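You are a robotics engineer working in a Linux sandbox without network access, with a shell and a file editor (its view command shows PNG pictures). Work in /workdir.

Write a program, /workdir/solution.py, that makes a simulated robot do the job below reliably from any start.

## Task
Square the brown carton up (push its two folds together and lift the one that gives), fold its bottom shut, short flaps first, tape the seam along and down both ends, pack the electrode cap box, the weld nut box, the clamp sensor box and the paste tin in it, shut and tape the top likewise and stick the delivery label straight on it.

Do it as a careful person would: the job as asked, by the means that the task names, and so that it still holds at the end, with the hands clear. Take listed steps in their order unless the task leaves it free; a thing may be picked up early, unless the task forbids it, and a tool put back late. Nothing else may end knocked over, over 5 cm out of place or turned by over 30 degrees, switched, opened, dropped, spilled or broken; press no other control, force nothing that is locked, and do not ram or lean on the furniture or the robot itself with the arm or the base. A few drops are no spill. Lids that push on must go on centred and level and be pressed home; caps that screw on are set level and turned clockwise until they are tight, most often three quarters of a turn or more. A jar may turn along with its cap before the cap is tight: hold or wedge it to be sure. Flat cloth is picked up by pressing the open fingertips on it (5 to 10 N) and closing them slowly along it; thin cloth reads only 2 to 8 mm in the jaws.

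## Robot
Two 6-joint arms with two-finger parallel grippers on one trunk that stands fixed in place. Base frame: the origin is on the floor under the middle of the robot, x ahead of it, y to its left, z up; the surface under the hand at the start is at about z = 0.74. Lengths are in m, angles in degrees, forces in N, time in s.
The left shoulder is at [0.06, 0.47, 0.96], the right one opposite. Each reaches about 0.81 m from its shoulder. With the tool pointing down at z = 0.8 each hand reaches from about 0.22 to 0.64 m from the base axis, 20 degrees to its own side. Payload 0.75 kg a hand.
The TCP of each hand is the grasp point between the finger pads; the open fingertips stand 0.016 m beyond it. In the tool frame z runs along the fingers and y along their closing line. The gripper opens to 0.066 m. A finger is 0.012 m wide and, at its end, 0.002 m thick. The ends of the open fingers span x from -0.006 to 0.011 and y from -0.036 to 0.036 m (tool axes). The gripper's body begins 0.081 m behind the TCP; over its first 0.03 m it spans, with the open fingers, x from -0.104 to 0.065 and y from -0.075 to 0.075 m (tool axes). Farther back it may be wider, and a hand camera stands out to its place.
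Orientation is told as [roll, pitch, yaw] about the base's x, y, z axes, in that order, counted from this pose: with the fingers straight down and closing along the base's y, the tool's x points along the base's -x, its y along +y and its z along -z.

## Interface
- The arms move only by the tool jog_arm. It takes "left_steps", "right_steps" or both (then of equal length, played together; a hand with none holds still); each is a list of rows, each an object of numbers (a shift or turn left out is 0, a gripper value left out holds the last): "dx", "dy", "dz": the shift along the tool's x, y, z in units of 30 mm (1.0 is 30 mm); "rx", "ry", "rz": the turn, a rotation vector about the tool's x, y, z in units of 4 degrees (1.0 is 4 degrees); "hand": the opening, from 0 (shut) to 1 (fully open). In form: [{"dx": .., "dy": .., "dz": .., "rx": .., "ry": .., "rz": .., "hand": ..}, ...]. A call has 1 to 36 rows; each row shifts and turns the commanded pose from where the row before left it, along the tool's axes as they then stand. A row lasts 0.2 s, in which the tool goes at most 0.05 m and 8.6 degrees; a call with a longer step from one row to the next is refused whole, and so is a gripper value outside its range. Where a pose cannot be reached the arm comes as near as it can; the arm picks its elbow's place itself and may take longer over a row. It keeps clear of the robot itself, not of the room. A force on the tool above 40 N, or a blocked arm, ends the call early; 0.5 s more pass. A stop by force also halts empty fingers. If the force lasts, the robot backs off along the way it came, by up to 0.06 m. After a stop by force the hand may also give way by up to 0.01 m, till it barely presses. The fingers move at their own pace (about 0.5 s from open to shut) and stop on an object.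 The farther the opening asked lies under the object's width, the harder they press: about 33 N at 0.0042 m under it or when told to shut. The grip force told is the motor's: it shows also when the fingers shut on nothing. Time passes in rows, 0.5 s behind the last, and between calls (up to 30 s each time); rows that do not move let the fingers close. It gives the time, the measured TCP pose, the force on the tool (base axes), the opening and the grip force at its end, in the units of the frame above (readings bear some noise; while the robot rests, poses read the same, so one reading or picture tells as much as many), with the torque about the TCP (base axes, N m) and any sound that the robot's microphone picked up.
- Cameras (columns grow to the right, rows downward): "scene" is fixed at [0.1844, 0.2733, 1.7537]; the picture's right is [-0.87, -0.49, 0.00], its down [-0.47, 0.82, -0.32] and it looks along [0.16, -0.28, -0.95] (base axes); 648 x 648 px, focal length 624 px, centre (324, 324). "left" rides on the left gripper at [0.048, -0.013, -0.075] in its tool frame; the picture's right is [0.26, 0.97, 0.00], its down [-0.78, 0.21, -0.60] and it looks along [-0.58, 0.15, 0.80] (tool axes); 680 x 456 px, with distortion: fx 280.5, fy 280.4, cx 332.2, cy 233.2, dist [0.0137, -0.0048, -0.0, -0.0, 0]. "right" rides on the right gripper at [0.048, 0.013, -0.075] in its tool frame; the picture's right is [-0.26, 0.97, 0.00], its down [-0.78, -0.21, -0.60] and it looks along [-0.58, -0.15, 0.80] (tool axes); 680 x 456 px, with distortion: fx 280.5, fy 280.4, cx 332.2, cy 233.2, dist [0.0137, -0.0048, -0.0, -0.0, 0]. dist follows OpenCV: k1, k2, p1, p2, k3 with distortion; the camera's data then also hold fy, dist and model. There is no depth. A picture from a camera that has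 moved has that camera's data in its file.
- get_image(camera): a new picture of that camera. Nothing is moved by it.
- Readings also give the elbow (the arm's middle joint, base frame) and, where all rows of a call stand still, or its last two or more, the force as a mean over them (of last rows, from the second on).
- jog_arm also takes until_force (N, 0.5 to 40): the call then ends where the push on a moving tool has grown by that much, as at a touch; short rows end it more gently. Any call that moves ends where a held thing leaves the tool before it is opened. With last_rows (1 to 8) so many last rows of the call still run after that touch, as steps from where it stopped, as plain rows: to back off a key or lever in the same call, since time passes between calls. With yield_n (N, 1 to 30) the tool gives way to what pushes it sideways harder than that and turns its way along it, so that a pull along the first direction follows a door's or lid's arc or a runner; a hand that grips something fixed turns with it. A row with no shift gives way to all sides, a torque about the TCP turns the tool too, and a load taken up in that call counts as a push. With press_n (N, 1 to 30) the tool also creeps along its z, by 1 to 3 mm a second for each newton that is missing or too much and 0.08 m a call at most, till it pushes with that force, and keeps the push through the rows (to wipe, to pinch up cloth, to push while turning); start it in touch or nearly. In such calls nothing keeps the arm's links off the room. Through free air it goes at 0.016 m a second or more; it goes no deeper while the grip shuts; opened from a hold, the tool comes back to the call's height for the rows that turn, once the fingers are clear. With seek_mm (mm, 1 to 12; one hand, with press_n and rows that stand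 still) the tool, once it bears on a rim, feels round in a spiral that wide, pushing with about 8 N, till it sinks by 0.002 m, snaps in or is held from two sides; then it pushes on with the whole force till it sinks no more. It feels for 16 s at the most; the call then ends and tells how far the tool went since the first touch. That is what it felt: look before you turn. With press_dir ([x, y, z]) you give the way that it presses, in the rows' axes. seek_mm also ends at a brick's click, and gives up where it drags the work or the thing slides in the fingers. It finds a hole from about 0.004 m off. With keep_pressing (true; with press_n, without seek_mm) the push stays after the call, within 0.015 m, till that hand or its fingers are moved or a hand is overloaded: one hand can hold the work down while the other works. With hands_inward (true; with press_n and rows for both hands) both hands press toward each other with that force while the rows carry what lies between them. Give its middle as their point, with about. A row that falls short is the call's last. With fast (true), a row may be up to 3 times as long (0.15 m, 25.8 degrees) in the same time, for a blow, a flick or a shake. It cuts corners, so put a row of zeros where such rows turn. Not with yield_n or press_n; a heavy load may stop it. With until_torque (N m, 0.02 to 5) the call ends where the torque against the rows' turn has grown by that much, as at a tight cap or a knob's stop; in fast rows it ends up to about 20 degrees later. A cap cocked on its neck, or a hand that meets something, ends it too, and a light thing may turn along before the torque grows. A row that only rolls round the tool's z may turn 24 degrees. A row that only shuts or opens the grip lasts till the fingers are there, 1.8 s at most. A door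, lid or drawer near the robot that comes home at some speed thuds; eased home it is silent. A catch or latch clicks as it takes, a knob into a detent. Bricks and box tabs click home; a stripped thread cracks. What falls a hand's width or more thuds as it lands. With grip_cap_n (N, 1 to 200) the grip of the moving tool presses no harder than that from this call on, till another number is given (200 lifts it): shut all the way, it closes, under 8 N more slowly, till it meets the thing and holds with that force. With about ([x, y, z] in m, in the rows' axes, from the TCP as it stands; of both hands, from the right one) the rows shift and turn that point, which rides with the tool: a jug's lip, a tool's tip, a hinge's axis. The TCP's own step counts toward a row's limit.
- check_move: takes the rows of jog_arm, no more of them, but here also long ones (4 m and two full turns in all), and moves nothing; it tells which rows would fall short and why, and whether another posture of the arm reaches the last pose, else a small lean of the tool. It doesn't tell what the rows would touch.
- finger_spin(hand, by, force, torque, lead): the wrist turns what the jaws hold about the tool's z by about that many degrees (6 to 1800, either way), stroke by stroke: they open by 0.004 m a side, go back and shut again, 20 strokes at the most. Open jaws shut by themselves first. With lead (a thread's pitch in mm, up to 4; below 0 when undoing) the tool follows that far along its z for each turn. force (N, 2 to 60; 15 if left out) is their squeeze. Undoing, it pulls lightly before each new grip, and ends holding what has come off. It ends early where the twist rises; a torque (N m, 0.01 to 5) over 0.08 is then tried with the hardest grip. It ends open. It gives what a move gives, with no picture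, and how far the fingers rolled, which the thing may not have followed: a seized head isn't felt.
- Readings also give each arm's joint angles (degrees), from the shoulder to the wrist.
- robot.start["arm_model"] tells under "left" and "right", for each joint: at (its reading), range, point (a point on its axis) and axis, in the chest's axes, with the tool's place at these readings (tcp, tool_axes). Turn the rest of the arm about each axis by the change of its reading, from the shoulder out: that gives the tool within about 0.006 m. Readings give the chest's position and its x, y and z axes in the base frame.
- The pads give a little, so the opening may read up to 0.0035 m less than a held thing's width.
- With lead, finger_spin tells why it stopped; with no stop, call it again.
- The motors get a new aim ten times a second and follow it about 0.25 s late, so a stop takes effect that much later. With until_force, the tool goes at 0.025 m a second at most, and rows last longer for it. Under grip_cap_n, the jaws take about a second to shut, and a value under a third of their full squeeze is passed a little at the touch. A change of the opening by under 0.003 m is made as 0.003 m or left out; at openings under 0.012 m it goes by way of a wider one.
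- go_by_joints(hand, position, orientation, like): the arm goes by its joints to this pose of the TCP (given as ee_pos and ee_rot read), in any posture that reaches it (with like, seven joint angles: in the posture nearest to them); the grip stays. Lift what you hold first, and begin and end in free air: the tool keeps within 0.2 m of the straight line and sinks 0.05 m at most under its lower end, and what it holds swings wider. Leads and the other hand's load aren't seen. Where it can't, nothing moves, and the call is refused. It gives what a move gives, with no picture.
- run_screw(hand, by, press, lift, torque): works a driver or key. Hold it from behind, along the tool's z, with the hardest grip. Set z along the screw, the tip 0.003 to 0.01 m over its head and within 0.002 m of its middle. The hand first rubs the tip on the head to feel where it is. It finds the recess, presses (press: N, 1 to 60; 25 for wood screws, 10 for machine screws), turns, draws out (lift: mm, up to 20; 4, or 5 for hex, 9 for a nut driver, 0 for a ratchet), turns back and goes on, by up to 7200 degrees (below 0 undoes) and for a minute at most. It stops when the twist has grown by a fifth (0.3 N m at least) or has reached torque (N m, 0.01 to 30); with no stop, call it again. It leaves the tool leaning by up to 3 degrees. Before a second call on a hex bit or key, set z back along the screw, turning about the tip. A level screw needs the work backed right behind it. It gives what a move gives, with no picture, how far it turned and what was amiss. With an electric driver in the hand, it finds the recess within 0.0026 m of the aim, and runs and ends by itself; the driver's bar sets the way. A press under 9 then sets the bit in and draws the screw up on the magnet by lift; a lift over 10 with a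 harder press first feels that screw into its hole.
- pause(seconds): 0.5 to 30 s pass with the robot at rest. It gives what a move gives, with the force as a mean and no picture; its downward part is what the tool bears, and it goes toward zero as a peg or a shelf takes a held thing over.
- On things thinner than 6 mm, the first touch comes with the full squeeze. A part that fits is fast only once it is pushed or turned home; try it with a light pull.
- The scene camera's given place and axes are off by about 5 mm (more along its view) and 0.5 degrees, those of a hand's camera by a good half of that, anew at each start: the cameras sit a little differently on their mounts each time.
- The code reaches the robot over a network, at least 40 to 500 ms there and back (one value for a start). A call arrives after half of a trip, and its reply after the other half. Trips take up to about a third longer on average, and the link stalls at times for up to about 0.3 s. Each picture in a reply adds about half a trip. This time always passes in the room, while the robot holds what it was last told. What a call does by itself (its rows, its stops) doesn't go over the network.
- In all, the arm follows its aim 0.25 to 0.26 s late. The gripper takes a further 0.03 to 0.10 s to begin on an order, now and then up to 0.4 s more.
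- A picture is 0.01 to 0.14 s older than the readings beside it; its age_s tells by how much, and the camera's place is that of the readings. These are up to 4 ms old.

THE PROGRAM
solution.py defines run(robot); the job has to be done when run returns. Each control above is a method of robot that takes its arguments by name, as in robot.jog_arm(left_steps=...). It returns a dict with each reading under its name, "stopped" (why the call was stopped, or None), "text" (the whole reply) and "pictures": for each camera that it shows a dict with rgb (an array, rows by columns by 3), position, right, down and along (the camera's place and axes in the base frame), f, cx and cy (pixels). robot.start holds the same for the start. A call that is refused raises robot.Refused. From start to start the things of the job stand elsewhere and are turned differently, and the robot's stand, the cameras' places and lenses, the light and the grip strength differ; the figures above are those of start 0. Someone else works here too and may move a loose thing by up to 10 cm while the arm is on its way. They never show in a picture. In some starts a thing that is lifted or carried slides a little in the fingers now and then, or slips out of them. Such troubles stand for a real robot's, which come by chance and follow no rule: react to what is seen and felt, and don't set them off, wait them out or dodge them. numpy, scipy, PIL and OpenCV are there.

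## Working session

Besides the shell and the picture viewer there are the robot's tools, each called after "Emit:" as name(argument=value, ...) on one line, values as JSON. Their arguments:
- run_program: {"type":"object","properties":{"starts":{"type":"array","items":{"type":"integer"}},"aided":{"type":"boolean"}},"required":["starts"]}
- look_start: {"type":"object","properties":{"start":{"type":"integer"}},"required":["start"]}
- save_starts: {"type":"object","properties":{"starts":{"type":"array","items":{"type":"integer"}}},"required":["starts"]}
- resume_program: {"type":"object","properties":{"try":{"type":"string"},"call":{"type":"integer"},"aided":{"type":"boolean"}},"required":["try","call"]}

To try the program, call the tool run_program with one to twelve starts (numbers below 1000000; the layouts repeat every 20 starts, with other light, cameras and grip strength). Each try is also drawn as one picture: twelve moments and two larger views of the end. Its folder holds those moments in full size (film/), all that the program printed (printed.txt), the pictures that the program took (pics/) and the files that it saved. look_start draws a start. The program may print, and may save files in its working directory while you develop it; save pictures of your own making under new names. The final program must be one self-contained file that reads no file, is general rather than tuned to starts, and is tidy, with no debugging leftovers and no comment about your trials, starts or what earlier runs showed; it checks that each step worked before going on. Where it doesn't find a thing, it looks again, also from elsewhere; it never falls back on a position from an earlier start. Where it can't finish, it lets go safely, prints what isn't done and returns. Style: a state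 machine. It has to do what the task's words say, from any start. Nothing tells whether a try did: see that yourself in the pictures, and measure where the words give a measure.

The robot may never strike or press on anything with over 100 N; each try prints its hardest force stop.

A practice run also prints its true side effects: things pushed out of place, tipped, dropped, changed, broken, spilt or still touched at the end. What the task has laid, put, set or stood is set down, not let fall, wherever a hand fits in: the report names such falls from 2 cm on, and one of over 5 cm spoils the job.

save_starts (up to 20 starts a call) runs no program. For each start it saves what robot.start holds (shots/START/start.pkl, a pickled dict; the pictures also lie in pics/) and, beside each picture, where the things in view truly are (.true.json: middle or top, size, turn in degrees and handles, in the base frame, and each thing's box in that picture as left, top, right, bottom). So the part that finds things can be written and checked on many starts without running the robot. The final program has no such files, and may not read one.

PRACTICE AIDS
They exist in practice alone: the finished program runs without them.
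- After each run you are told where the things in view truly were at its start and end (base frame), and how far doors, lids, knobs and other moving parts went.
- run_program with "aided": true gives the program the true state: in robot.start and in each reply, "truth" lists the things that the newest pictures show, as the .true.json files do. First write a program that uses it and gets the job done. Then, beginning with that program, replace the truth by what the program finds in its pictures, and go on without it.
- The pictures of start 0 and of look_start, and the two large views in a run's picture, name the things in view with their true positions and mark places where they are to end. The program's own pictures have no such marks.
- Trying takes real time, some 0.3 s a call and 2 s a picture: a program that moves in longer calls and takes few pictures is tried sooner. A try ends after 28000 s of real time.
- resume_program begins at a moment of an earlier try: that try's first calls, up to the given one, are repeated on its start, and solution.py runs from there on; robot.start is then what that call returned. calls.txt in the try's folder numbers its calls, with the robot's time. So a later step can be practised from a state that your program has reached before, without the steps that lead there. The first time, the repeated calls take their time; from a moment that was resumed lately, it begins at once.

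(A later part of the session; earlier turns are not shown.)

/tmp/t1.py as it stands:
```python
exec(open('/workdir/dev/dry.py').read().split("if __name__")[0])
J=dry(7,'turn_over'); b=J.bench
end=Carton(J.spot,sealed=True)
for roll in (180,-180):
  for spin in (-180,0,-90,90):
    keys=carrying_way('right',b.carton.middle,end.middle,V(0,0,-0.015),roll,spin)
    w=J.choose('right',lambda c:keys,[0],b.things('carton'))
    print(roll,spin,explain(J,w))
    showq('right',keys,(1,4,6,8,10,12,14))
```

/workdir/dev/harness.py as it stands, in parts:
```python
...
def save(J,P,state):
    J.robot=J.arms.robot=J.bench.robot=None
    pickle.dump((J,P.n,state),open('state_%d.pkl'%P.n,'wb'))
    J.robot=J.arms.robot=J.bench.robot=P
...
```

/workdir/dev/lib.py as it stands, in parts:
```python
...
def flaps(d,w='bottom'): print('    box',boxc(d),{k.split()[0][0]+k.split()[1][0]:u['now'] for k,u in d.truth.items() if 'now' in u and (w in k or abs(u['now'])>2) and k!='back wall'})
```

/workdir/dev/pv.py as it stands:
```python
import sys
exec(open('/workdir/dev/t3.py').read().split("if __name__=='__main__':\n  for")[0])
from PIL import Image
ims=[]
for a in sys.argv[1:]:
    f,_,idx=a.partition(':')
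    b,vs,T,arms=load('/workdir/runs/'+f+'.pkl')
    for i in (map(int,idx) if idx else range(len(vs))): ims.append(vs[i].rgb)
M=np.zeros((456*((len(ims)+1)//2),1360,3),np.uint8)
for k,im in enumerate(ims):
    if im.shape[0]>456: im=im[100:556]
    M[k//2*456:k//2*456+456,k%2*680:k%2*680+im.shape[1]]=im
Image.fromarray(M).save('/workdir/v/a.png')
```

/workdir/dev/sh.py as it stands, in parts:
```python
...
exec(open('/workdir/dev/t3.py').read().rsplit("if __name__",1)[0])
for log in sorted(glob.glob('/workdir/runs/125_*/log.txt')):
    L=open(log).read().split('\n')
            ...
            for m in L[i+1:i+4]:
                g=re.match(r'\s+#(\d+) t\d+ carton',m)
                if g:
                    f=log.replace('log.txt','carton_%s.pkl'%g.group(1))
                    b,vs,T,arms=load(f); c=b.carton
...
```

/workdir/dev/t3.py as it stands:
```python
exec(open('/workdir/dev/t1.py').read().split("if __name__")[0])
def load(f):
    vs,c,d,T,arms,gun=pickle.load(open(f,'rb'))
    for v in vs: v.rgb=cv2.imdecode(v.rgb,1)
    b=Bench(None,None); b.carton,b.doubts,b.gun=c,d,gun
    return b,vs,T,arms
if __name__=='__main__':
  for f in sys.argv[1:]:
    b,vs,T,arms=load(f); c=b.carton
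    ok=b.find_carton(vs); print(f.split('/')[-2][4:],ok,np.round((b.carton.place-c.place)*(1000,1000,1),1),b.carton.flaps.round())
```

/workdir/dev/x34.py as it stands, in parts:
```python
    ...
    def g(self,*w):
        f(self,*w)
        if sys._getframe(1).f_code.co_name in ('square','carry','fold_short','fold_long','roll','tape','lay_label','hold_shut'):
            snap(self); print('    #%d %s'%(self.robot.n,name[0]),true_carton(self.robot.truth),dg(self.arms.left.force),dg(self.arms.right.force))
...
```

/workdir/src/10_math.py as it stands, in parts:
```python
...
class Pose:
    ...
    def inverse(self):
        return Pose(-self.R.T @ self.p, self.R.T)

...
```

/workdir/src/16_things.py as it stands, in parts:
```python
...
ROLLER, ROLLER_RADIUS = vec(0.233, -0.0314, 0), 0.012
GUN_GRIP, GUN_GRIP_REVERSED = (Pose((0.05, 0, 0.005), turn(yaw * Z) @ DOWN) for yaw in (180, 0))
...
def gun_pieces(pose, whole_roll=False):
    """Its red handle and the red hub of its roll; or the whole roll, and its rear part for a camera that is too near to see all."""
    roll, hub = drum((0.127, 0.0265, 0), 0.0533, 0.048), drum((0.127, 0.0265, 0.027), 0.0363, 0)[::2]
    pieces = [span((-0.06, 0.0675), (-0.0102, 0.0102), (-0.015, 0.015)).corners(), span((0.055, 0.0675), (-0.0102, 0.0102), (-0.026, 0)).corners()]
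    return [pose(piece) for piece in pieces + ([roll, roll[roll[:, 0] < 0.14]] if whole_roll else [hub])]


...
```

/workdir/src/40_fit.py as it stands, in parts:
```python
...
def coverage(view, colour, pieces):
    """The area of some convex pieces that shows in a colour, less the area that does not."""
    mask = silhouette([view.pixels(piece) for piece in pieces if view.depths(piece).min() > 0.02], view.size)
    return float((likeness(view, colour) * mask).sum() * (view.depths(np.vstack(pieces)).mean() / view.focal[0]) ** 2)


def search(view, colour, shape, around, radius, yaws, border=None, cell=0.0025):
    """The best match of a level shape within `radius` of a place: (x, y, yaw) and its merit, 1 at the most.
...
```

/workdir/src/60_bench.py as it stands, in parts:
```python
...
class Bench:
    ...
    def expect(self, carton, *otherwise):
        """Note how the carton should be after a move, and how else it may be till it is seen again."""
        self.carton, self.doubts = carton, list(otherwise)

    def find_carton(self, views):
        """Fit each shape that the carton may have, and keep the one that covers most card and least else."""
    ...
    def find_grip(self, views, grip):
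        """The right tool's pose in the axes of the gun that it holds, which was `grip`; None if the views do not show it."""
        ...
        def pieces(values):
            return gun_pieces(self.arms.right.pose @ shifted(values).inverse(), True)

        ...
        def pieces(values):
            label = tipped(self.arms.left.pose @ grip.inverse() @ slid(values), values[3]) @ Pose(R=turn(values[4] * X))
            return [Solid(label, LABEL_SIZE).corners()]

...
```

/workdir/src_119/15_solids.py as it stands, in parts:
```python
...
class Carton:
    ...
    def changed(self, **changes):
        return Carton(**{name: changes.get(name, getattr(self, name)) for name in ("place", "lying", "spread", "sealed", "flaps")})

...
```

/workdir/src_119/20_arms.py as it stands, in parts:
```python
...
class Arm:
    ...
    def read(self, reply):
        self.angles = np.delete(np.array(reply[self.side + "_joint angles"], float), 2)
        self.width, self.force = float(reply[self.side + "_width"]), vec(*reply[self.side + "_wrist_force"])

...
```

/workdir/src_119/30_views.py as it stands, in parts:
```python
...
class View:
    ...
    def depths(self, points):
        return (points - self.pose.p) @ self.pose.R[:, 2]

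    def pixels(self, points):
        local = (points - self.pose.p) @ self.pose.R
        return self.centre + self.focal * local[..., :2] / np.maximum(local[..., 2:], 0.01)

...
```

View /workdir/v/a.png

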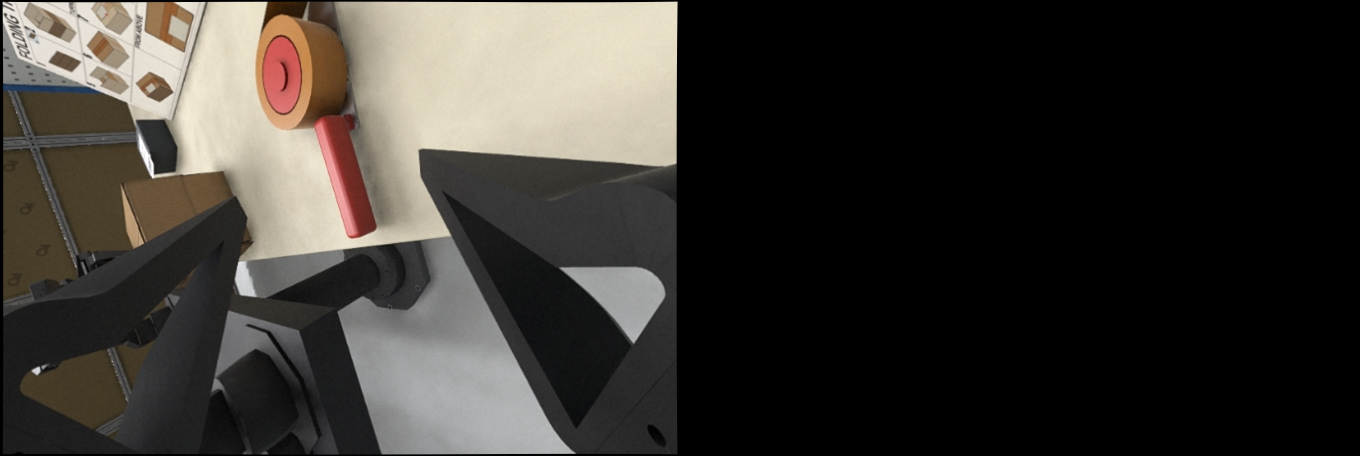

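```bash
cd /workdir; cat > dev/q2.py <<'E'
import glob,re,sys
import numpy as np
rows=[]
for log in sorted(glob.glob('/workdir/runs/1[12][0-9]_*/log.txt')):
    if int(log.split('/')[3][:3])<112: continue
    L=open(log).read().split('\n')
    for i,l in enumerate(L):
        if l.endswith('== tape'):
            S=[]
            for m in L[i+1:]:
                if '==' in m: break
                S.append(m)
            t='\n'.join(S)
            c=re.search(r'carton ok \((\S+),(\S+),(\S+)\).*\| \((\S+),(\S+),(\S+)\) z(\d+)',t); g=re.search(r'grip ok (.*)',t)
            if not(c and g) or ' k0 ' in t: continue
            v=list(map(float,c.groups())); e=re.findall(r'enter r (\S+) (\S+)',t)
            snd=' | '.join(x.replace('rip','r').replace('snap','X').replace(', ','') for x in re.findall(r'heard: (.*)',t))
            print(log.split('/')[3][:12].ljust(12),'top' if v[6]<800 else 'bot','err(%d,%d)'%(v[0]-v[3],v[1]-v[4]),'y%d'%v[4],g.group(1).ljust(28),e[-1][0],e[-1][1],snd, 'STOP'*('STOP' in t))
E
python dev/q2.py
```

```text
112_start12  bot err(-4,1) y-203 [2,-1,0] [-0.4  2.9  0.8]    0.9 (-50,60,0) rr | r | rrrr | rrrr | r | X 
112_start12  top err(-2,2) y-170 [0,-2,0] [-0.3  5.4  0.5]    0.7 (-50,60,0) rXrXrr | r | rrrr | rrrr | Xrr | X 
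112_start14  bot err(-5,-4) y-200 [-4,-1,-2] [ 1.8  2.8 -0.9]  0.9 (-50,60,0) rrr | r | rrr | rrrr | r | X 
112_start14  top err(-4,-4) y-200 [-9,-2,1] [ 1.2  4.9 -0.4]   0.8 (-50,60,0) rXrXrr | r | rrr | rr | r | X 
112_start19  bot err(-4,-2) y-196 [-5,-3,1] [ 1.1  3.1 -1.1]   0.9 (-50,60,0) rr | rr | rrr | rrrr | rr | X 
112_start2   bot err(2,3) y-200 [0,-1,1] [ 0.  -0.2  0.4]    0.9 (-50,60,0) rrr | r | rrrr | rrrr | r | X 
112_start6   bot err(0,2) y-206 [-7,-2,2] [-0.   1.4 -0.3]   0.9 (-50,60,0) rrr | r | rrrr | rrrr | r | X 
112_start6   top err(1,1) y-195 [-8,-2,3] [ 1.1  2.5 -0.1]   0.9 (-50,60,0) rrr | r | rrrr | rrrr | rXr | X 
113_start20  bot err(1,2) y-202 [-2,-1,-2] [ 0.5  2.5 -0.3]  0.9 (-50,60,0) rr | r | rrrr | rrrr | r | X 
113_start20  top err(4,2) y-180 [0,-1,0] [ 0.4  0.1 -0.5]    0.9 (-50,56,0) rXrXrr | r | rrr | rrrr | Xr | X 
113_start21  bot err(-6,3) y-200 [2,-2,2] [-0.2  6.1  0. ]    0.9 (-50,60,0) rrrr | r | rrrr | rrrr | rr | X 
113_start21  top err(-5,2) y-201 [0,-2,2] [0.5 4.5 0.5]       0.9 (-50,52,0) rr | r | rrrr | rrrr | Xr | X 
113_start23  bot err(5,5) y-208 [-6,-2,2] [-0.1  4.9  0.5]   0.8 (-50,60,0) rr | r | rrrrr | rrrr | X 
113_start25  bot err(-2,-2) y-194 [-1,0,-3] [0.4 4.2 0.6]      0.9 (-50,60,0) rr | r | rrrr | rr | r | X 
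113_start28  bot err(5,0) y-198 [4,-2,-3] [1.  1.9 0.8]      0.9 (-50,60,0) rrrr | r | rrrr | rrr | r | X 
113_start28  top err(6,-1) y-166 [4,-1,0] [0.6 1.1 1.1]       0.9 (-50,60,0) rrr | r | rrrr | rrrr | rXrr | X 
113_start29  bot err(-5,1) y-201 [-2,-1,0] [0.8 3.2 0.3]      0.9 (-50,60,0) rr | r | rrr | rrr | X 
113_start29  bot err(-5,1) y-205 [-4,-1,0] [0.2 5.4 1.1]      0.8 (-50,60,0) rr | rrrr | rrrr | X 
113_start29  top err(-4,1) y-201 [-3,-1,0] [0.  2.1 0.6]      0.8 (-50,60,0) rXrXrr | rrrr | rrr | X 
113_start31  bot err(0,-2) y-203 [-6,-2,2] [-0.2  2.7 -0.3]   0.9 (-50,60,0) rr | r | rrrr | rrrr | X 
113_start31  bot err(0,-1) y-206 [-6,-2,1] [-0.9  3.2 -0. ]   0.9 (-50,60,0) rr | rrrr | rrr | X 
113_start31  bot err(1,1) y-210 [-4,-2,1] [ 0.8 -1.1 -0.2]   0.9 (-50,60,0) rr | rrr | rrr | X 
113_start31  bot err(0,0) y-211 [-4,-1,0] [ 0.3  1.9 -0.1]   0.9 (-50,60,0) rr | rrr | rrr | X 
113_start31  bot err(0,1) y-214 [-2,-1,-1] [0.  2.5 0.3]     0.9 (-50,60,0) r | Xrrr | rrr | X 
113_start31  bot err(0,-1) y-214 [-4,-1,1] [ 0.4  1.4 -0.2]   0.9 (-50,60,0) r | Xrrr | rrr | X 
113_start33  bot err(1,3) y-206 [3,-1,2] [0.3 0.9 0.1]       0.9 (-50,60,0) rrr | r | rrrr | rrr | X 
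113_start36  bot err(2,3) y-203 [-5,-2,6] [ 0.1 -2.6 -0.1]   0.9 (-50,60,0) rr | r | rrrr | rrrr | r | X 
113_start36  top err(3,1) y-186 [-20,-2,-17] [ 0.2 -0.7 -0.1] 0.7 (-50,56,0) rXrXr | Xr | X | r | rr | X 
113_start36  top err(4,2) y-190 [-6,-2,3] [ 0.1  3.5 -0.2]   0.8 (-50,60,0) rXrXrr | rrrr | rrrr | rXrr | X 
113_start37  bot err(-1,2) y-200 [-4,-1,2] [-0.6  6.7  0.8]   0.7 (-50,60,0) rrr | r | rrrr | rrrr | r | X 
113_start37  top err(1,2) y-200 [-4,0,1] [0.6 5.5 0.7]       0.8 (-50,60,0) rXrXrr | r | rrrr | rrrr | rXrr | X 
113_start38  bot err(-4,3) y-205 [-2,-2,0] [ 0.3  0.5 -1.3]   0.9 (-50,60,0) rrr | r | rrr | r | rrrr | rr | X 
113_start38  top err(0,0) y-186 [-1,-1,-1] [ 1.6  0.4 -0.8]  0.9 (-50,60,0) rrrr | r | rrr | r | rrrr | rrXr | X 
113_start39  bot err(-4,4) y-192 [-5,-1,-1] [ 0.4  4.8 -0.1]  0.9 (-50,60,0) rrr | r | rrrr | rrr | X 
113_start39  bot err(-3,2) y-193 [-5,-1,-1] [-0.1  3.3  0.1]  0.9 (-50,60,0) rrrr | r | rrrr | rrr | X 
115_start31  bot err(0,-2) y-203 [-6,-2,3] [ 0.   3.4 -0. ]   0.9 (-50,60,0) rr | rrrr | rrr | X 
117_start31  bot err(0,-2) y-203 [-6,-2,3] [-0.   3.4 -0.1]   0.4 (-50,76,0,20) rr | rrrr 
118_start31  bot err(0,-2) y-203 [-6,-2,2] [ 0.1  3.3 -0. ]   0.9 (-50,70,0,10) rr | rrrr | rrrr | r | X 
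119_start22  bot err(2,1) y-198 [-5,0,0] [0.6 2.6 0.6]       0.9 (-50,0) r | r | rrrr | rrr | r | X 
119_start22  top err(2,1) y-198 [-3,0,1] [0.3 3.3 0.6]       0.9 (-50,0) rXrrXr | rr | rrrr | rrr | rXr | X 
119_start23  bot err(7,3) y-211 [-4,-1,3] [-0.2  2.5  0.6]   0.9 (-50,0) rr | r | rrrr | rrrr | r | X 
119_start23  top err(7,1) y-184 [-1,-1,2] [0.1 3.2 0.4]      0.7 (-50,0) rXrXrr | r | rrrr | rrrr | rXrr | X 
119_start25  bot err(-5,-2) y-193 [1,-1,-1] [1.  4.8 0.7]      0.9 (-50,0) rr | rrr | rrr | r | X 
119_start25  top err(-2,-3) y-165 [6,-2,-2] [0.4 2.1 0.6]      0.5 (-50,0) rXrXrr | rr | rrr | rrr | r | X 
119_start26  bot err(1,-1) y-200 [0,-1,1] [0.3 2.8 0.3]       0.9 (-50,0) rr | r | rrrr | rrr | r | X 
119_start26  top err(2,0) y-200 [-4,-1,1] [0.1 4.2 0.7]      0.3 (-50,0) rrrr | r | rrr | rrr | rXrr | X 
119_start27  bot err(-4,0) y-196 [0,-1,-1] [0.2 1.8 0.6]      0.9 (-50,0) rrr | r | rrrr | rrr | rr | X 
119_start30  bot err(-2,0) y-201 [-5,0,3] [-0.   5.   0.8]    0.8 (-50,0) rrr | r | rrrr | rrr | r | X 
119_start30  top err(-3,1) y-186 [-15,-1,-14] [ 0.2 -2.8  0.4] 0.3 (-43,0) rXrXrr | r | rrrr | rrrr | rXrr | X 
119_start31  bot err(-1,-2) y-202 [-7,-2,1] [-0.5  3.5 -0.1]   0.9 (-50,0) rr | r | rrrr | rrrr | r | X 
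119_start31  top err(0,-2) y-199 [-5,-1,-1] [-0.4  2.9  0.3]  0.3 (-50,0) rXrXrr | rrr | rrrr | rXr | X 
119_start33  bot err(1,2) y-202 [1,-1,1] [ 0.8  0.8 -0. ]    0.9 (-50,0) rrr | r | rrrr | rrrr | r | X 
119_start33  top err(3,2) y-185 [0,-1,-1] [1.3 1.1 0.1]      0.7 (-50,0) rXrXrrr | rrrr | rrr | Xrr | X 
119_start34  bot err(-4,0) y-201 [-1,-1,0] [ 0.1  1.5 -0. ]   0.9 (-50,0) rrrr | r | rrrr | rrr | r | X 
119_start35  bot err(0,-5) y-200 [-1,-1,-3] [ 0.  -0.3  0.2]  0.9 (-50,0) rr | r | rrrr | rrr | r | X 
119_start35  top err(0,-4) y-182 [1,-1,0] [-0.5  0.1  0.6]    0.9 (-50,0) rrr | rrr | rrrr | rXrr | X 
122_start32  bot err(-4,2) y-204 [2,-1,-3] [1.1 0.6 0.1]      0.9 (-50,0) rrrr | r | rrrr | rrrr | X 
125_start40  bot err(5,-4) y-204 [-4,-1,0] [0.1 3.3 0.7]      0.9 (-50,0) rrr | rr | rrrr | rrr | r | X 
125_start40  top err(5,-3) y-183 [3,0,-1] [-0.3  7.   0.9]    0.7 (-50,0) rrr | r | rrr | rrrr | rXrr | X 
125_start41  bot err(-6,1) y-202 [-3,-1,1] [ 0.7  1.5 -0.2]   0.9 (-50,0) rr | r | rrr | rrrr | r | X 
125_start44  bot err(9,-1) y-202 [0,0,0] [0.4 5.1 0.7]        0.9 (-50,0) rr | rrrr | rrr | r | X 
125_start44  top err(10,0) y-184 [-5,1,0] [0.6 4.2 1.6]       0.6 (-50,0) rXrXrXrX | r | rrr | rrr | rXrr | X 
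125_start47  bot err(-3,2) y-200 [1,-2,-1] [1.2 1.8 0.3]      0.9 (-50,0) rrr | r | rrrr | rrrr | X 
125_start47  top err(-3,0) y-216 [4,-2,-1] [0.7 1.2 1.2]      0.7 (-50,0) rrr | r | rrr | rrr | rXr | X 
125_start48  bot err(5,1) y-202 [-1,-1,1] [0.2 1.4 0.3]      0.9 (-50,0) rr | r | rrrr | rrrr | r | X 
125_start48  top err(6,-1) y-167 [0,-1,-1] [0.9 2.7 0.5]      0.3 (-50,0) rrr | r | rrrr | rrrr | rXrr STOP
125_start49  bot err(-6,4) y-202 [-3,-1,2] [0.5 2.1 0.1]      0.9 (-50,0) rrr | r | rrrr | rrrr | r | X 
125_start49  top err(-3,2) y-169 [-5,-1,-2] [1.  4.5 0.9]     0.2 (-50,0) rrr | r | rrrr | rrrr | Xr | X 
125_start52  bot err(-3,1) y-204 [-1,-2,0] [1.1 6.2 0.7]      0.9 (-50,-10) rrr | r | rrrr | rrrr | r | X 
125_start52  top err(-3,0) y-167 [-1,-2,-1] [1.2 1.3 0.7]     0.2 (-50,0) rrrr | r | rrrr | rr | rXr | X 
125_start54  bot err(-3,-2) y-200 [-1,0,-2] [0.2 0.  0.1]      0.9 (-50,0) rrrr | r | rrrr | rrrr | r | X 
125_start54  top err(-1,-3) y-196 [1,-1,0] [0.4 0.1 0.3]       0.5 (-50,0) rrrr | r | rrrr | rrrr | rXr | X 
125_start56  bot err(1,5) y-206 [-3,-2,4] [ 0.2  1.4 -0.7]   0.9 (-50,0) rrr | r | rrrr | rrrr | r | X 
125_start56  top err(2,4) y-186 [-7,-1,3] [-0.2  3.8 -0.1]   0.5 (-50,0) rXrXrr | r | rrr | rrrr | rXrr STOP
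125_start57  bot err(0,1) y-201 [-9,-3,4] [ 0.2  3.1 -0.8]   0.9 (-50,0) rr | rrrr | rrrr | r | X 
125_start57  top err(2,0) y-206 [-11,-2,5] [ 0.3  2.9 -0.6]  0.3 (-50,0) rXrXrXrX | r | rrr | rrrr | rXrr | X 
125_start58  bot err(-5,5) y-204 [2,0,-5] [1.4 1.7 0.4]       0.9 (-50,0) r | X | r | r | X 
125_start59  bot err(-5,4) y-200 [-5,-1,0] [0.  4.9 0.1]      0.9 (-50,0) r | r | rrrr | r | rrr | r | X 
125_start59  top err(-5,-1) y-166 [-3,-1,1] [-0.2  4.8  0.3]   0.1 (-50,0) rXrrXr | rr 
125_start59  top err(-5,-1) y-166 [-5,-1,0] [-0.1  5.4  0.4]   0.1 (-50,0) rXrXrXrX | r | r 
125_start59  top err(-5,0) y-167 [-4,0,-1] [0.8 5.2 0.5]      0.1 (-50,0) rXrXr | r 
125_start59  top err(-5,-1) y-167 [-3,-1,0] [-0.   5.7  0.5]   0.1 (-50,0) rXrXr | r 
125_start59  top err(-5,-1) y-167 [-3,-1,1] [-0.1  3.2  0.1]   0.1 (-50,0) rXrXrXrX | r 
```

```bash
cd /workdir; python dev/pv.py 125_start48/gun_37:1 125_start48/gun_157:1 125_start48/gun_418:1 125_start44/$(ls runs/125_start44 | grep gun_ | head -1 | sed s/.pkl//):1
```

```text
(no output)
```

View /workdir/v/a.png

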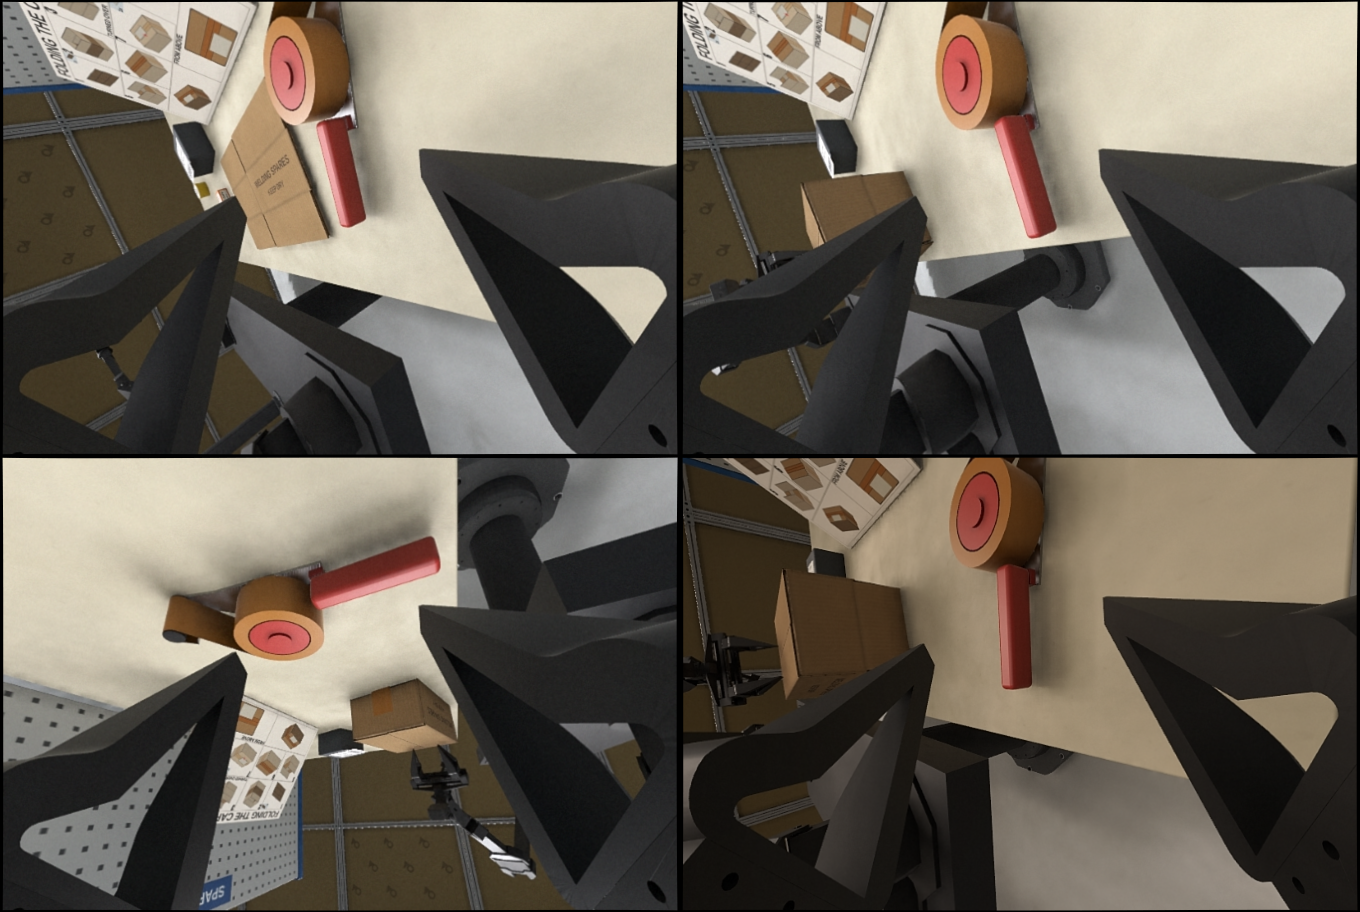

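```bash
cd /workdir; python -c "
from PIL import Image
a=Image.open('v/a.png')
im=Image.new('RGB',(1400,600))
im.paste(a.crop((150,560,290,680)).resize((700,600),Image.LANCZOS),(0,0)); im.paste(a.crop((335,660,475,780)).resize((700,600),Image.LANCZOS),(700,0))
import numpy as np
Image.fromarray((255*(np.array(im)/255.)**0.6).astype('uint8')).save('v/b.png')"
```

```text
(no output)
```

View /workdir/v/b.png

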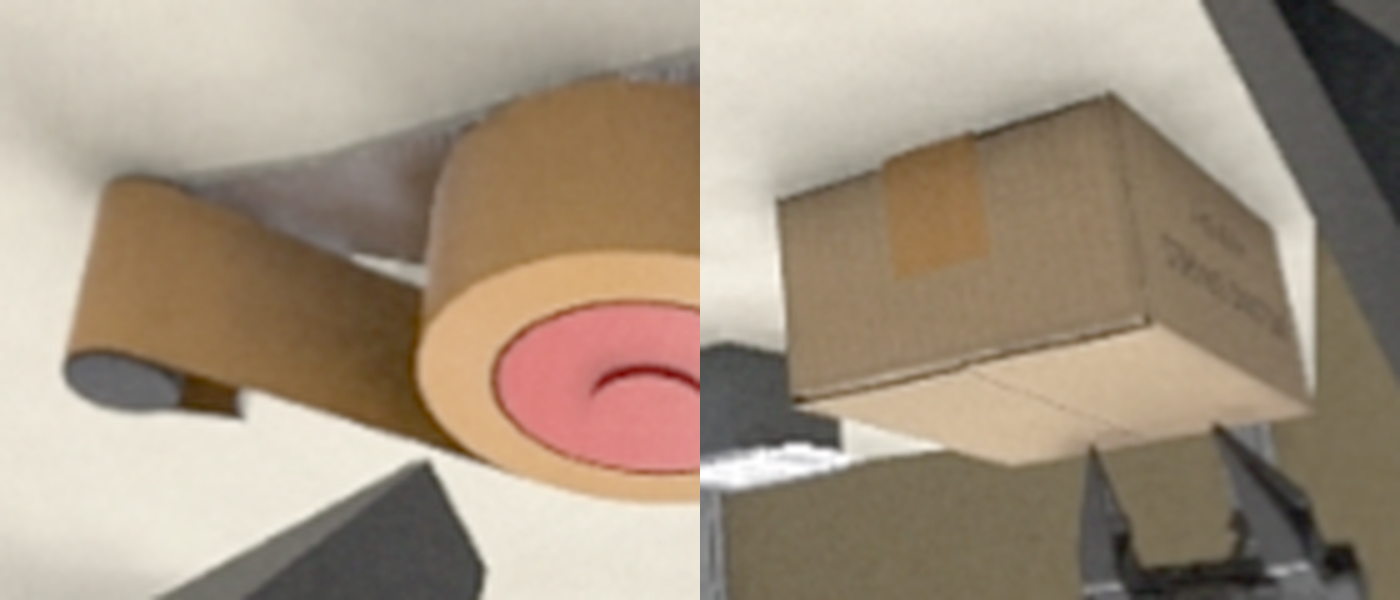

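```bash
cd /workdir; sed -n 1,52p runs/125_start58/log.txt | cut -c1-150 | grep -v enter; cat > dev/og.py <<'E'
import sys
exec(open('/workdir/dev/t3.py').read().rsplit("if __name__",1)[0])
from PIL import Image
b,vs,T,arms=load('/workdir/runs/'+sys.argv[1]+'.pkl')
class A: pass
b.arms=A(); b.arms.right=A(); b.arms.right.pose=arms['right'][0]
g=b.find_grip(vs,GUN_GRIP); gun=arms['right'][0]@g.inverse(); print(gun.p, gun(ROLLER), T['red tape gun'])
ims=[]
for v in vs:
    im=np.clip(v.rgb.astype(float)*1.4,0,255).astype(np.uint8).copy()
    for pc in gun_pieces(gun,True)+b.carton.pieces():
        if v.depths(pc).min()>0.01: cv2.polylines(im,[cv2.convexHull(np.round(v.pixels(pc)).astype(np.int32))],True,(0,255,0),1)
    cv2.circle(im,tuple(np.round(v.pixels(gun(ROLLER)[None])[0]).astype(int).tolist()),3,(255,0,0),-1)
    ims.append(im)
M=np.zeros((912,1360,3),np.uint8); M[:648,:648]=ims[0]
for k,im in enumerate(ims[1:]): M[456*k:456*k+456,680:]=im
Image.fromarray(M).save('/workdir/v/a.png')
E
python dev/og.py 125_start58/grip_175
```

```text
#0 t0 cpu0 pic0 == survey
   #34 t91 flat_carton ok (370,-247,14.6) sp2 [0,0,0,0] | (373,-244,14.4) z747 sp2.0
   #34 t91 gun ok (338,-539,7.8) on its side [[[0.336, -0.541, 0.769]], 7.0, 0]
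   #34 t91 label ok (510,119,-6.1) | [513,118,815] -96.0
   #34 t91 item ok elect (292,63,76.1) h28 | [294,62,754] 75.0
   #34 t91 item ok weld  (505,238,89.7) h38 | [509,236,759] 89.0
   #34 t91 item ok clamp (395,204,114.3) h34 | [399,203,757] -66.0
   #34 t91 item ok paste (291,307,0.0) h37 | [295,308,758] 145.0
#34 t91 cpu14 pic15 == clear
   #37 t115 gun ok (339,-538,7.5) on its side [[[0.336, -0.541, 0.769]], 7.0, 0]
   #40 t119 gun ok (339,-538,6.6) on its side [[[0.336, -0.541, 0.769]], 7.0, 0]
   #50 t147 item ok elect (291,63,75.3) h28 | [294,62,754] 75.0
#63 t174 cpu19 pic21 == clear
#63 t174 cpu19 pic21 == square
   #68 t183 flat_carton ok (365,-246,15.5) sp2 [0,0,0,0] | (373,-244,14.4) z747 sp2.0
   slack 1.4
   #85 t224 carton ok (371,-239,14.0) sp12 [0,0,0,0] | (372,-240,13.2) z763 sp13.2
#85 t224 cpu21 pic27 == square
   #90 t232 carton ok (372,-239,13.2) sp12 [0,0,0,0] | (372,-240,13.2) z763 sp13.2
   slack -0.2
#103 t288 cpu21 pic30 == stand
   #108 t296 carton ok (352,-181,10.6) sp91 [0,0,0,0] | (352,-184,10.4) z828 sp90.2
   #115 t309 carton ok (351,-182,12.1) sp91 [0,0,0,0] | (352,-184,10.4) z828 sp90.2
#117 t325 cpu23 pic36 == fold_short
   #124 t335 carton ok (369,-198,14.2) sp91 [3,4,2,0] | (369,-199,14.3) z876 sp90.3
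   #129 t346 carton ok (369,-199,14.6) sp89 [1,5,3,0] | (369,-199,14.3) z876 sp90.3
   STOP #131 t358 stopped in row 7 (right hand): the held thing left the tool; the commanded pose is now the measured one F [2,-1,2] [1,-1,0]
   NOTE #131 t358 stopped in row 7 (right hand): the held thing left the tool; the commanded pose is now the measured one
   STOP #133 t361 stopped in row 5 (left hand): the held thing left the tool; the commanded pose is now the measured one F [0,1,2] [-1,-1,2]
   NOTE #133 t361 stopped in row 5 (left hand): the held thing left the tool; the commanded pose is now the measured one
   STOP #134 t364 stopped in row 10 (left hand): the held thing left the tool; the commanded pose is now the measured one F [1,0,2] [-1,0,1]
   NOTE #134 t364 stopped in row 10 (left hand): the held thing left the tool; the commanded pose is now the measured one
   #139 t368 carton ok (368,-198,16.7) sp89 [81,90,3,92] | (366,-200,16.5) z877 sp87.7 b[76,88,0,95]
#139 t368 cpu24 pic44 == fold_long
   #142 t373 carton ok (366,-200,17.2) sp87 [79,90,2,92] | (366,-200,16.5) z877 sp87.7 b[76,88,0,95]
   #150 t390 carton ok (367,-198,17.3) sp87 [46,89,79,89] | (367,-200,16.7) z876 sp87.7 b[44,89,74,89]
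   #156 t400 carton ok (367,-199,15.8) sp86 [91,90,95,90] | (370,-203,15.5) z876 sp87.7 b[90,90,90,90]
#156 t400 cpu26 pic50 == fetch_gun
   #159 t407 gun ok (337,-668,-0.3) on its side [[[0.334, -0.671, 0.769]], 1.0, 0]
   #162 t412 gun ok (338,-668,0.6) on its side [[[0.334, -0.671, 0.769]], 1.0, 0]
#165 t420 cpu26 pic54 == seat_gun
[ 0.4728 -0.5463  1.0184] [ 0.4069 -0.3591  0.8924] {'name': 'red tape gun', 'centre': [0.448, -0.494, 0.948], 'size': [0.307, 0.125, 0.058], 'yaw': 112.0, 'tilt': 87, 'foot_top_z': [0.8, 1.095], 'handles': [[0.471, -0.55, 1.021]]}
```

View /workdir/v/a.png

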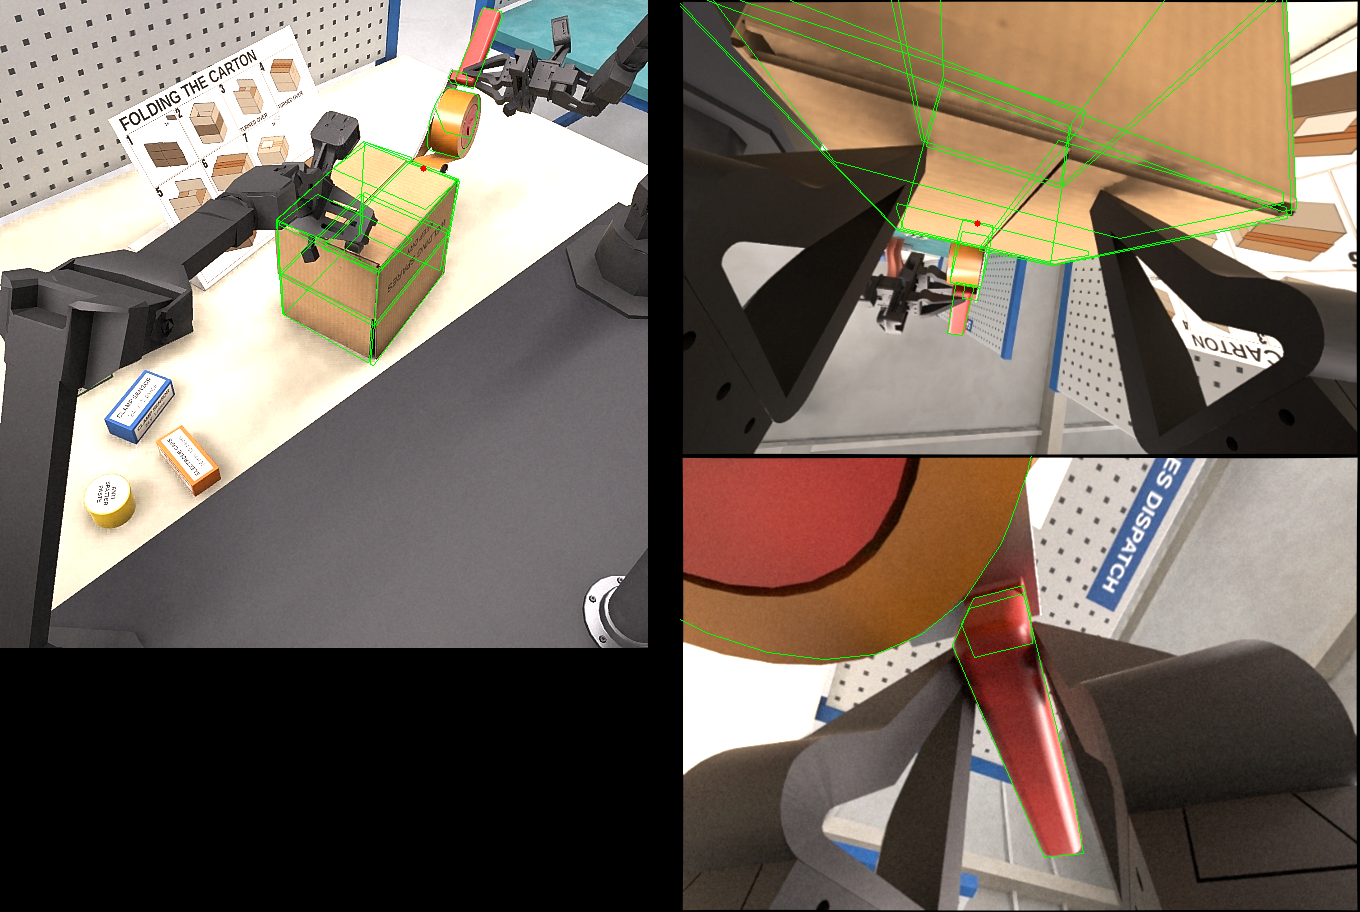

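```bash
cd /workdir; cat > dev/q3.py <<'E'
import sys,glob,re
exec(open('/workdir/dev/t3.py').read().rsplit("if __name__",1)[0])
for log in sorted(glob.glob('/workdir/runs/125_*/log.txt')):
    L=open(log).read().split('\n')
    for i,l in enumerate(L):
        if l.endswith('== check_tape'):
            for m in L[i+1:i+3]:
                g=re.match(r'\s+#(\d+) t\d+ carton',m)
                if g:
                    f=log.replace('log.txt','carton_%s.pkl'%g.group(1))
                    b,vs,T,arms=load(f); c=b.carton; out=[]
                    for fl in ((90,90,90,90),(53,90,53,90),(53,90,90,90),(90,90,53,90)):
                        b.expect(c.changed(flaps=fl)); ok=b.find_carton(vs)
                        out.append('%d %s %.1f'%(ok,b.carton.flaps[[0,2]].round(),1000*sum(coverage(v,'card',b.carton.pieces()) for v in vs)))
                    print(log[14:26],' | '.join(out),m[m.index('|'):][-32:])
E
python dev/q3.py
```

```text
125_start40/ 1 [91. 90.] 156.4 | 1 [41. 56.] 148.9 | 1 [41. 92.] 151.3 | 1 [90. 56.] 153.8 p88.0 b[90,90,90,90] t[-1,0,2,0]
125_start40/ 1 [86. 88.] 127.9 | 1 [85. 52.] 126.1 | 1 [85. 88.] 127.9 | 1 [86. 52.] 126.1 .9 b[90,90,90,90] t[90,90,90,90]
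125_start41/ 1 [96. 89.] 168.7 | 1 [62. 53.] 160.7 | 1 [62. 91.] 165.7 | 1 [93. 53.] 163.7 16.4) z876 sp87.9 b[90,90,90,90]
125_start41/ 1 [94. 89.] 144.3 | 1 [59. 52.] 144.8 | 1 [58. 89.] 145.2 | 1 [93. 52.] 144.0 .9 b[90,90,90,90] t[53,89,53,89]
125_start41/ 1 [58. 90.] 149.0 | 1 [57. 53.] 149.5 | 1 [57. 89.] 149.0 | 1 [57. 53.] 149.5 .9 b[90,90,90,90] t[53,89,53,89]
125_start44/ 1 [88. 86.] 166.7 | 1 [59. 56.] 159.8 | 1 [59. 85.] 163.4 | 1 [88. 56.] 163.0 p87.9 b[90,90,90,90] t[-1,0,3,0]
125_start44/ 1 [86. 86.] 135.0 | 1 [64. 53.] 132.5 | 1 [64. 86.] 133.5 | 1 [86. 53.] 134.0 .9 b[90,90,90,90] t[90,90,90,90]
125_start47/ 1 [95. 95.] 158.3 | 1 [71. 59.] 153.2 | 1 [73. 95.] 156.3 | 1 [96. 59.] 155.7 p88.4 b[90,90,90,90] t[-1,0,2,0]
125_start47/ 1 [96. 97.] 130.8 | 1 [59. 57.] 126.0 | 1 [60. 97.] 127.8 | 1 [95. 58.] 128.9 .3 b[90,90,90,90] t[90,90,90,90]
125_start48/ 1 [91. 85.] 170.6 | 1 [51. 56.] 164.5 | 1 [49. 85.] 167.6 | 1 [90. 58.] 167.6 p87.8 b[90,90,90,90] t[-1,0,3,0]
125_start49/ 1 [96. 96.] 160.8 | 1 [68. 61.] 155.9 | 1 [69. 94.] 158.4 | 1 [98. 62.] 158.4 15.9) z876 sp87.9 b[90,90,90,90]
125_start49/ 1 [94. 96.] 125.0 | 1 [52. 53.] 118.7 | 1 [51. 96.] 120.8 | 1 [94. 53.] 122.8 .8 b[90,90,90,90] t[90,90,90,90]
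125_start52/ 1 [89. 89.] 163.6 | 1 [62. 55.] 160.0 | 1 [63. 91.] 162.5 | 1 [89. 67.] 162.4 20.0) z876 sp88.0 b[90,90,90,90]
125_start52/ 1 [87. 89.] 122.4 | 1 [53. 54.] 116.9 | 1 [53. 89.] 118.6 | 1 [87. 54.] 120.9 .0 b[90,90,90,90] t[90,90,90,90]
125_start54/ 1 [97. 88.] 162.6 | 1 [65. 62.] 158.2 | 1 [65. 95.] 160.7 | 1 [98. 56.] 160.0 p87.8 b[90,90,90,90] t[-1,0,2,0]
125_start54/ 1 [92. 92.] 132.0 | 1 [64. 56.] 127.6 | 1 [64. 93.] 130.2 | 1 [92. 56.] 129.5 .7 b[90,90,90,90] t[90,90,90,90]
125_start56/ 1 [89. 89.] 161.4 | 1 [74. 64.] 156.8 | 1 [74. 89.] 159.8 | 1 [89. 64.] 158.4 p87.9 b[90,90,90,90] t[-1,0,3,0]
125_start57/ 1 [93. 91.] 160.2 | 1 [76. 52.] 156.4 | 1 [75. 92.] 158.8 | 1 [93. 52.] 157.7 p88.5 b[90,90,90,90] t[-1,0,3,0]
125_start57/ 1 [87. 89.] 131.8 | 1 [54. 56.] 126.5 | 1 [53. 90.] 129.0 | 1 [87. 54.] 129.3 .5 b[90,90,90,90] t[90,90,90,90]
125_start58/ 1 [89. 94.] 175.4 | 1 [60. 56.] 177.7 | 1 [60. 94.] 176.9 | 1 [89. 56.] 176.1 sp91.9 b[53,89,53,89] t[0,0,3,0]
125_start59/ 1 [95. 86.] 158.8 | 1 [63. 54.] 152.2 | 1 [63. 90.] 155.8 | 1 [92. 54.] 155.5 p87.8 b[90,90,90,90] t[-1,0,4,0]
125_start59/ 1 [93. 93.] 145.1 | 1 [58. 57.] 147.0 | 1 [58. 92.] 147.0 | 1 [92. 57.] 145.3 .8 b[90,90,90,90] t[53,89,53,89]
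```

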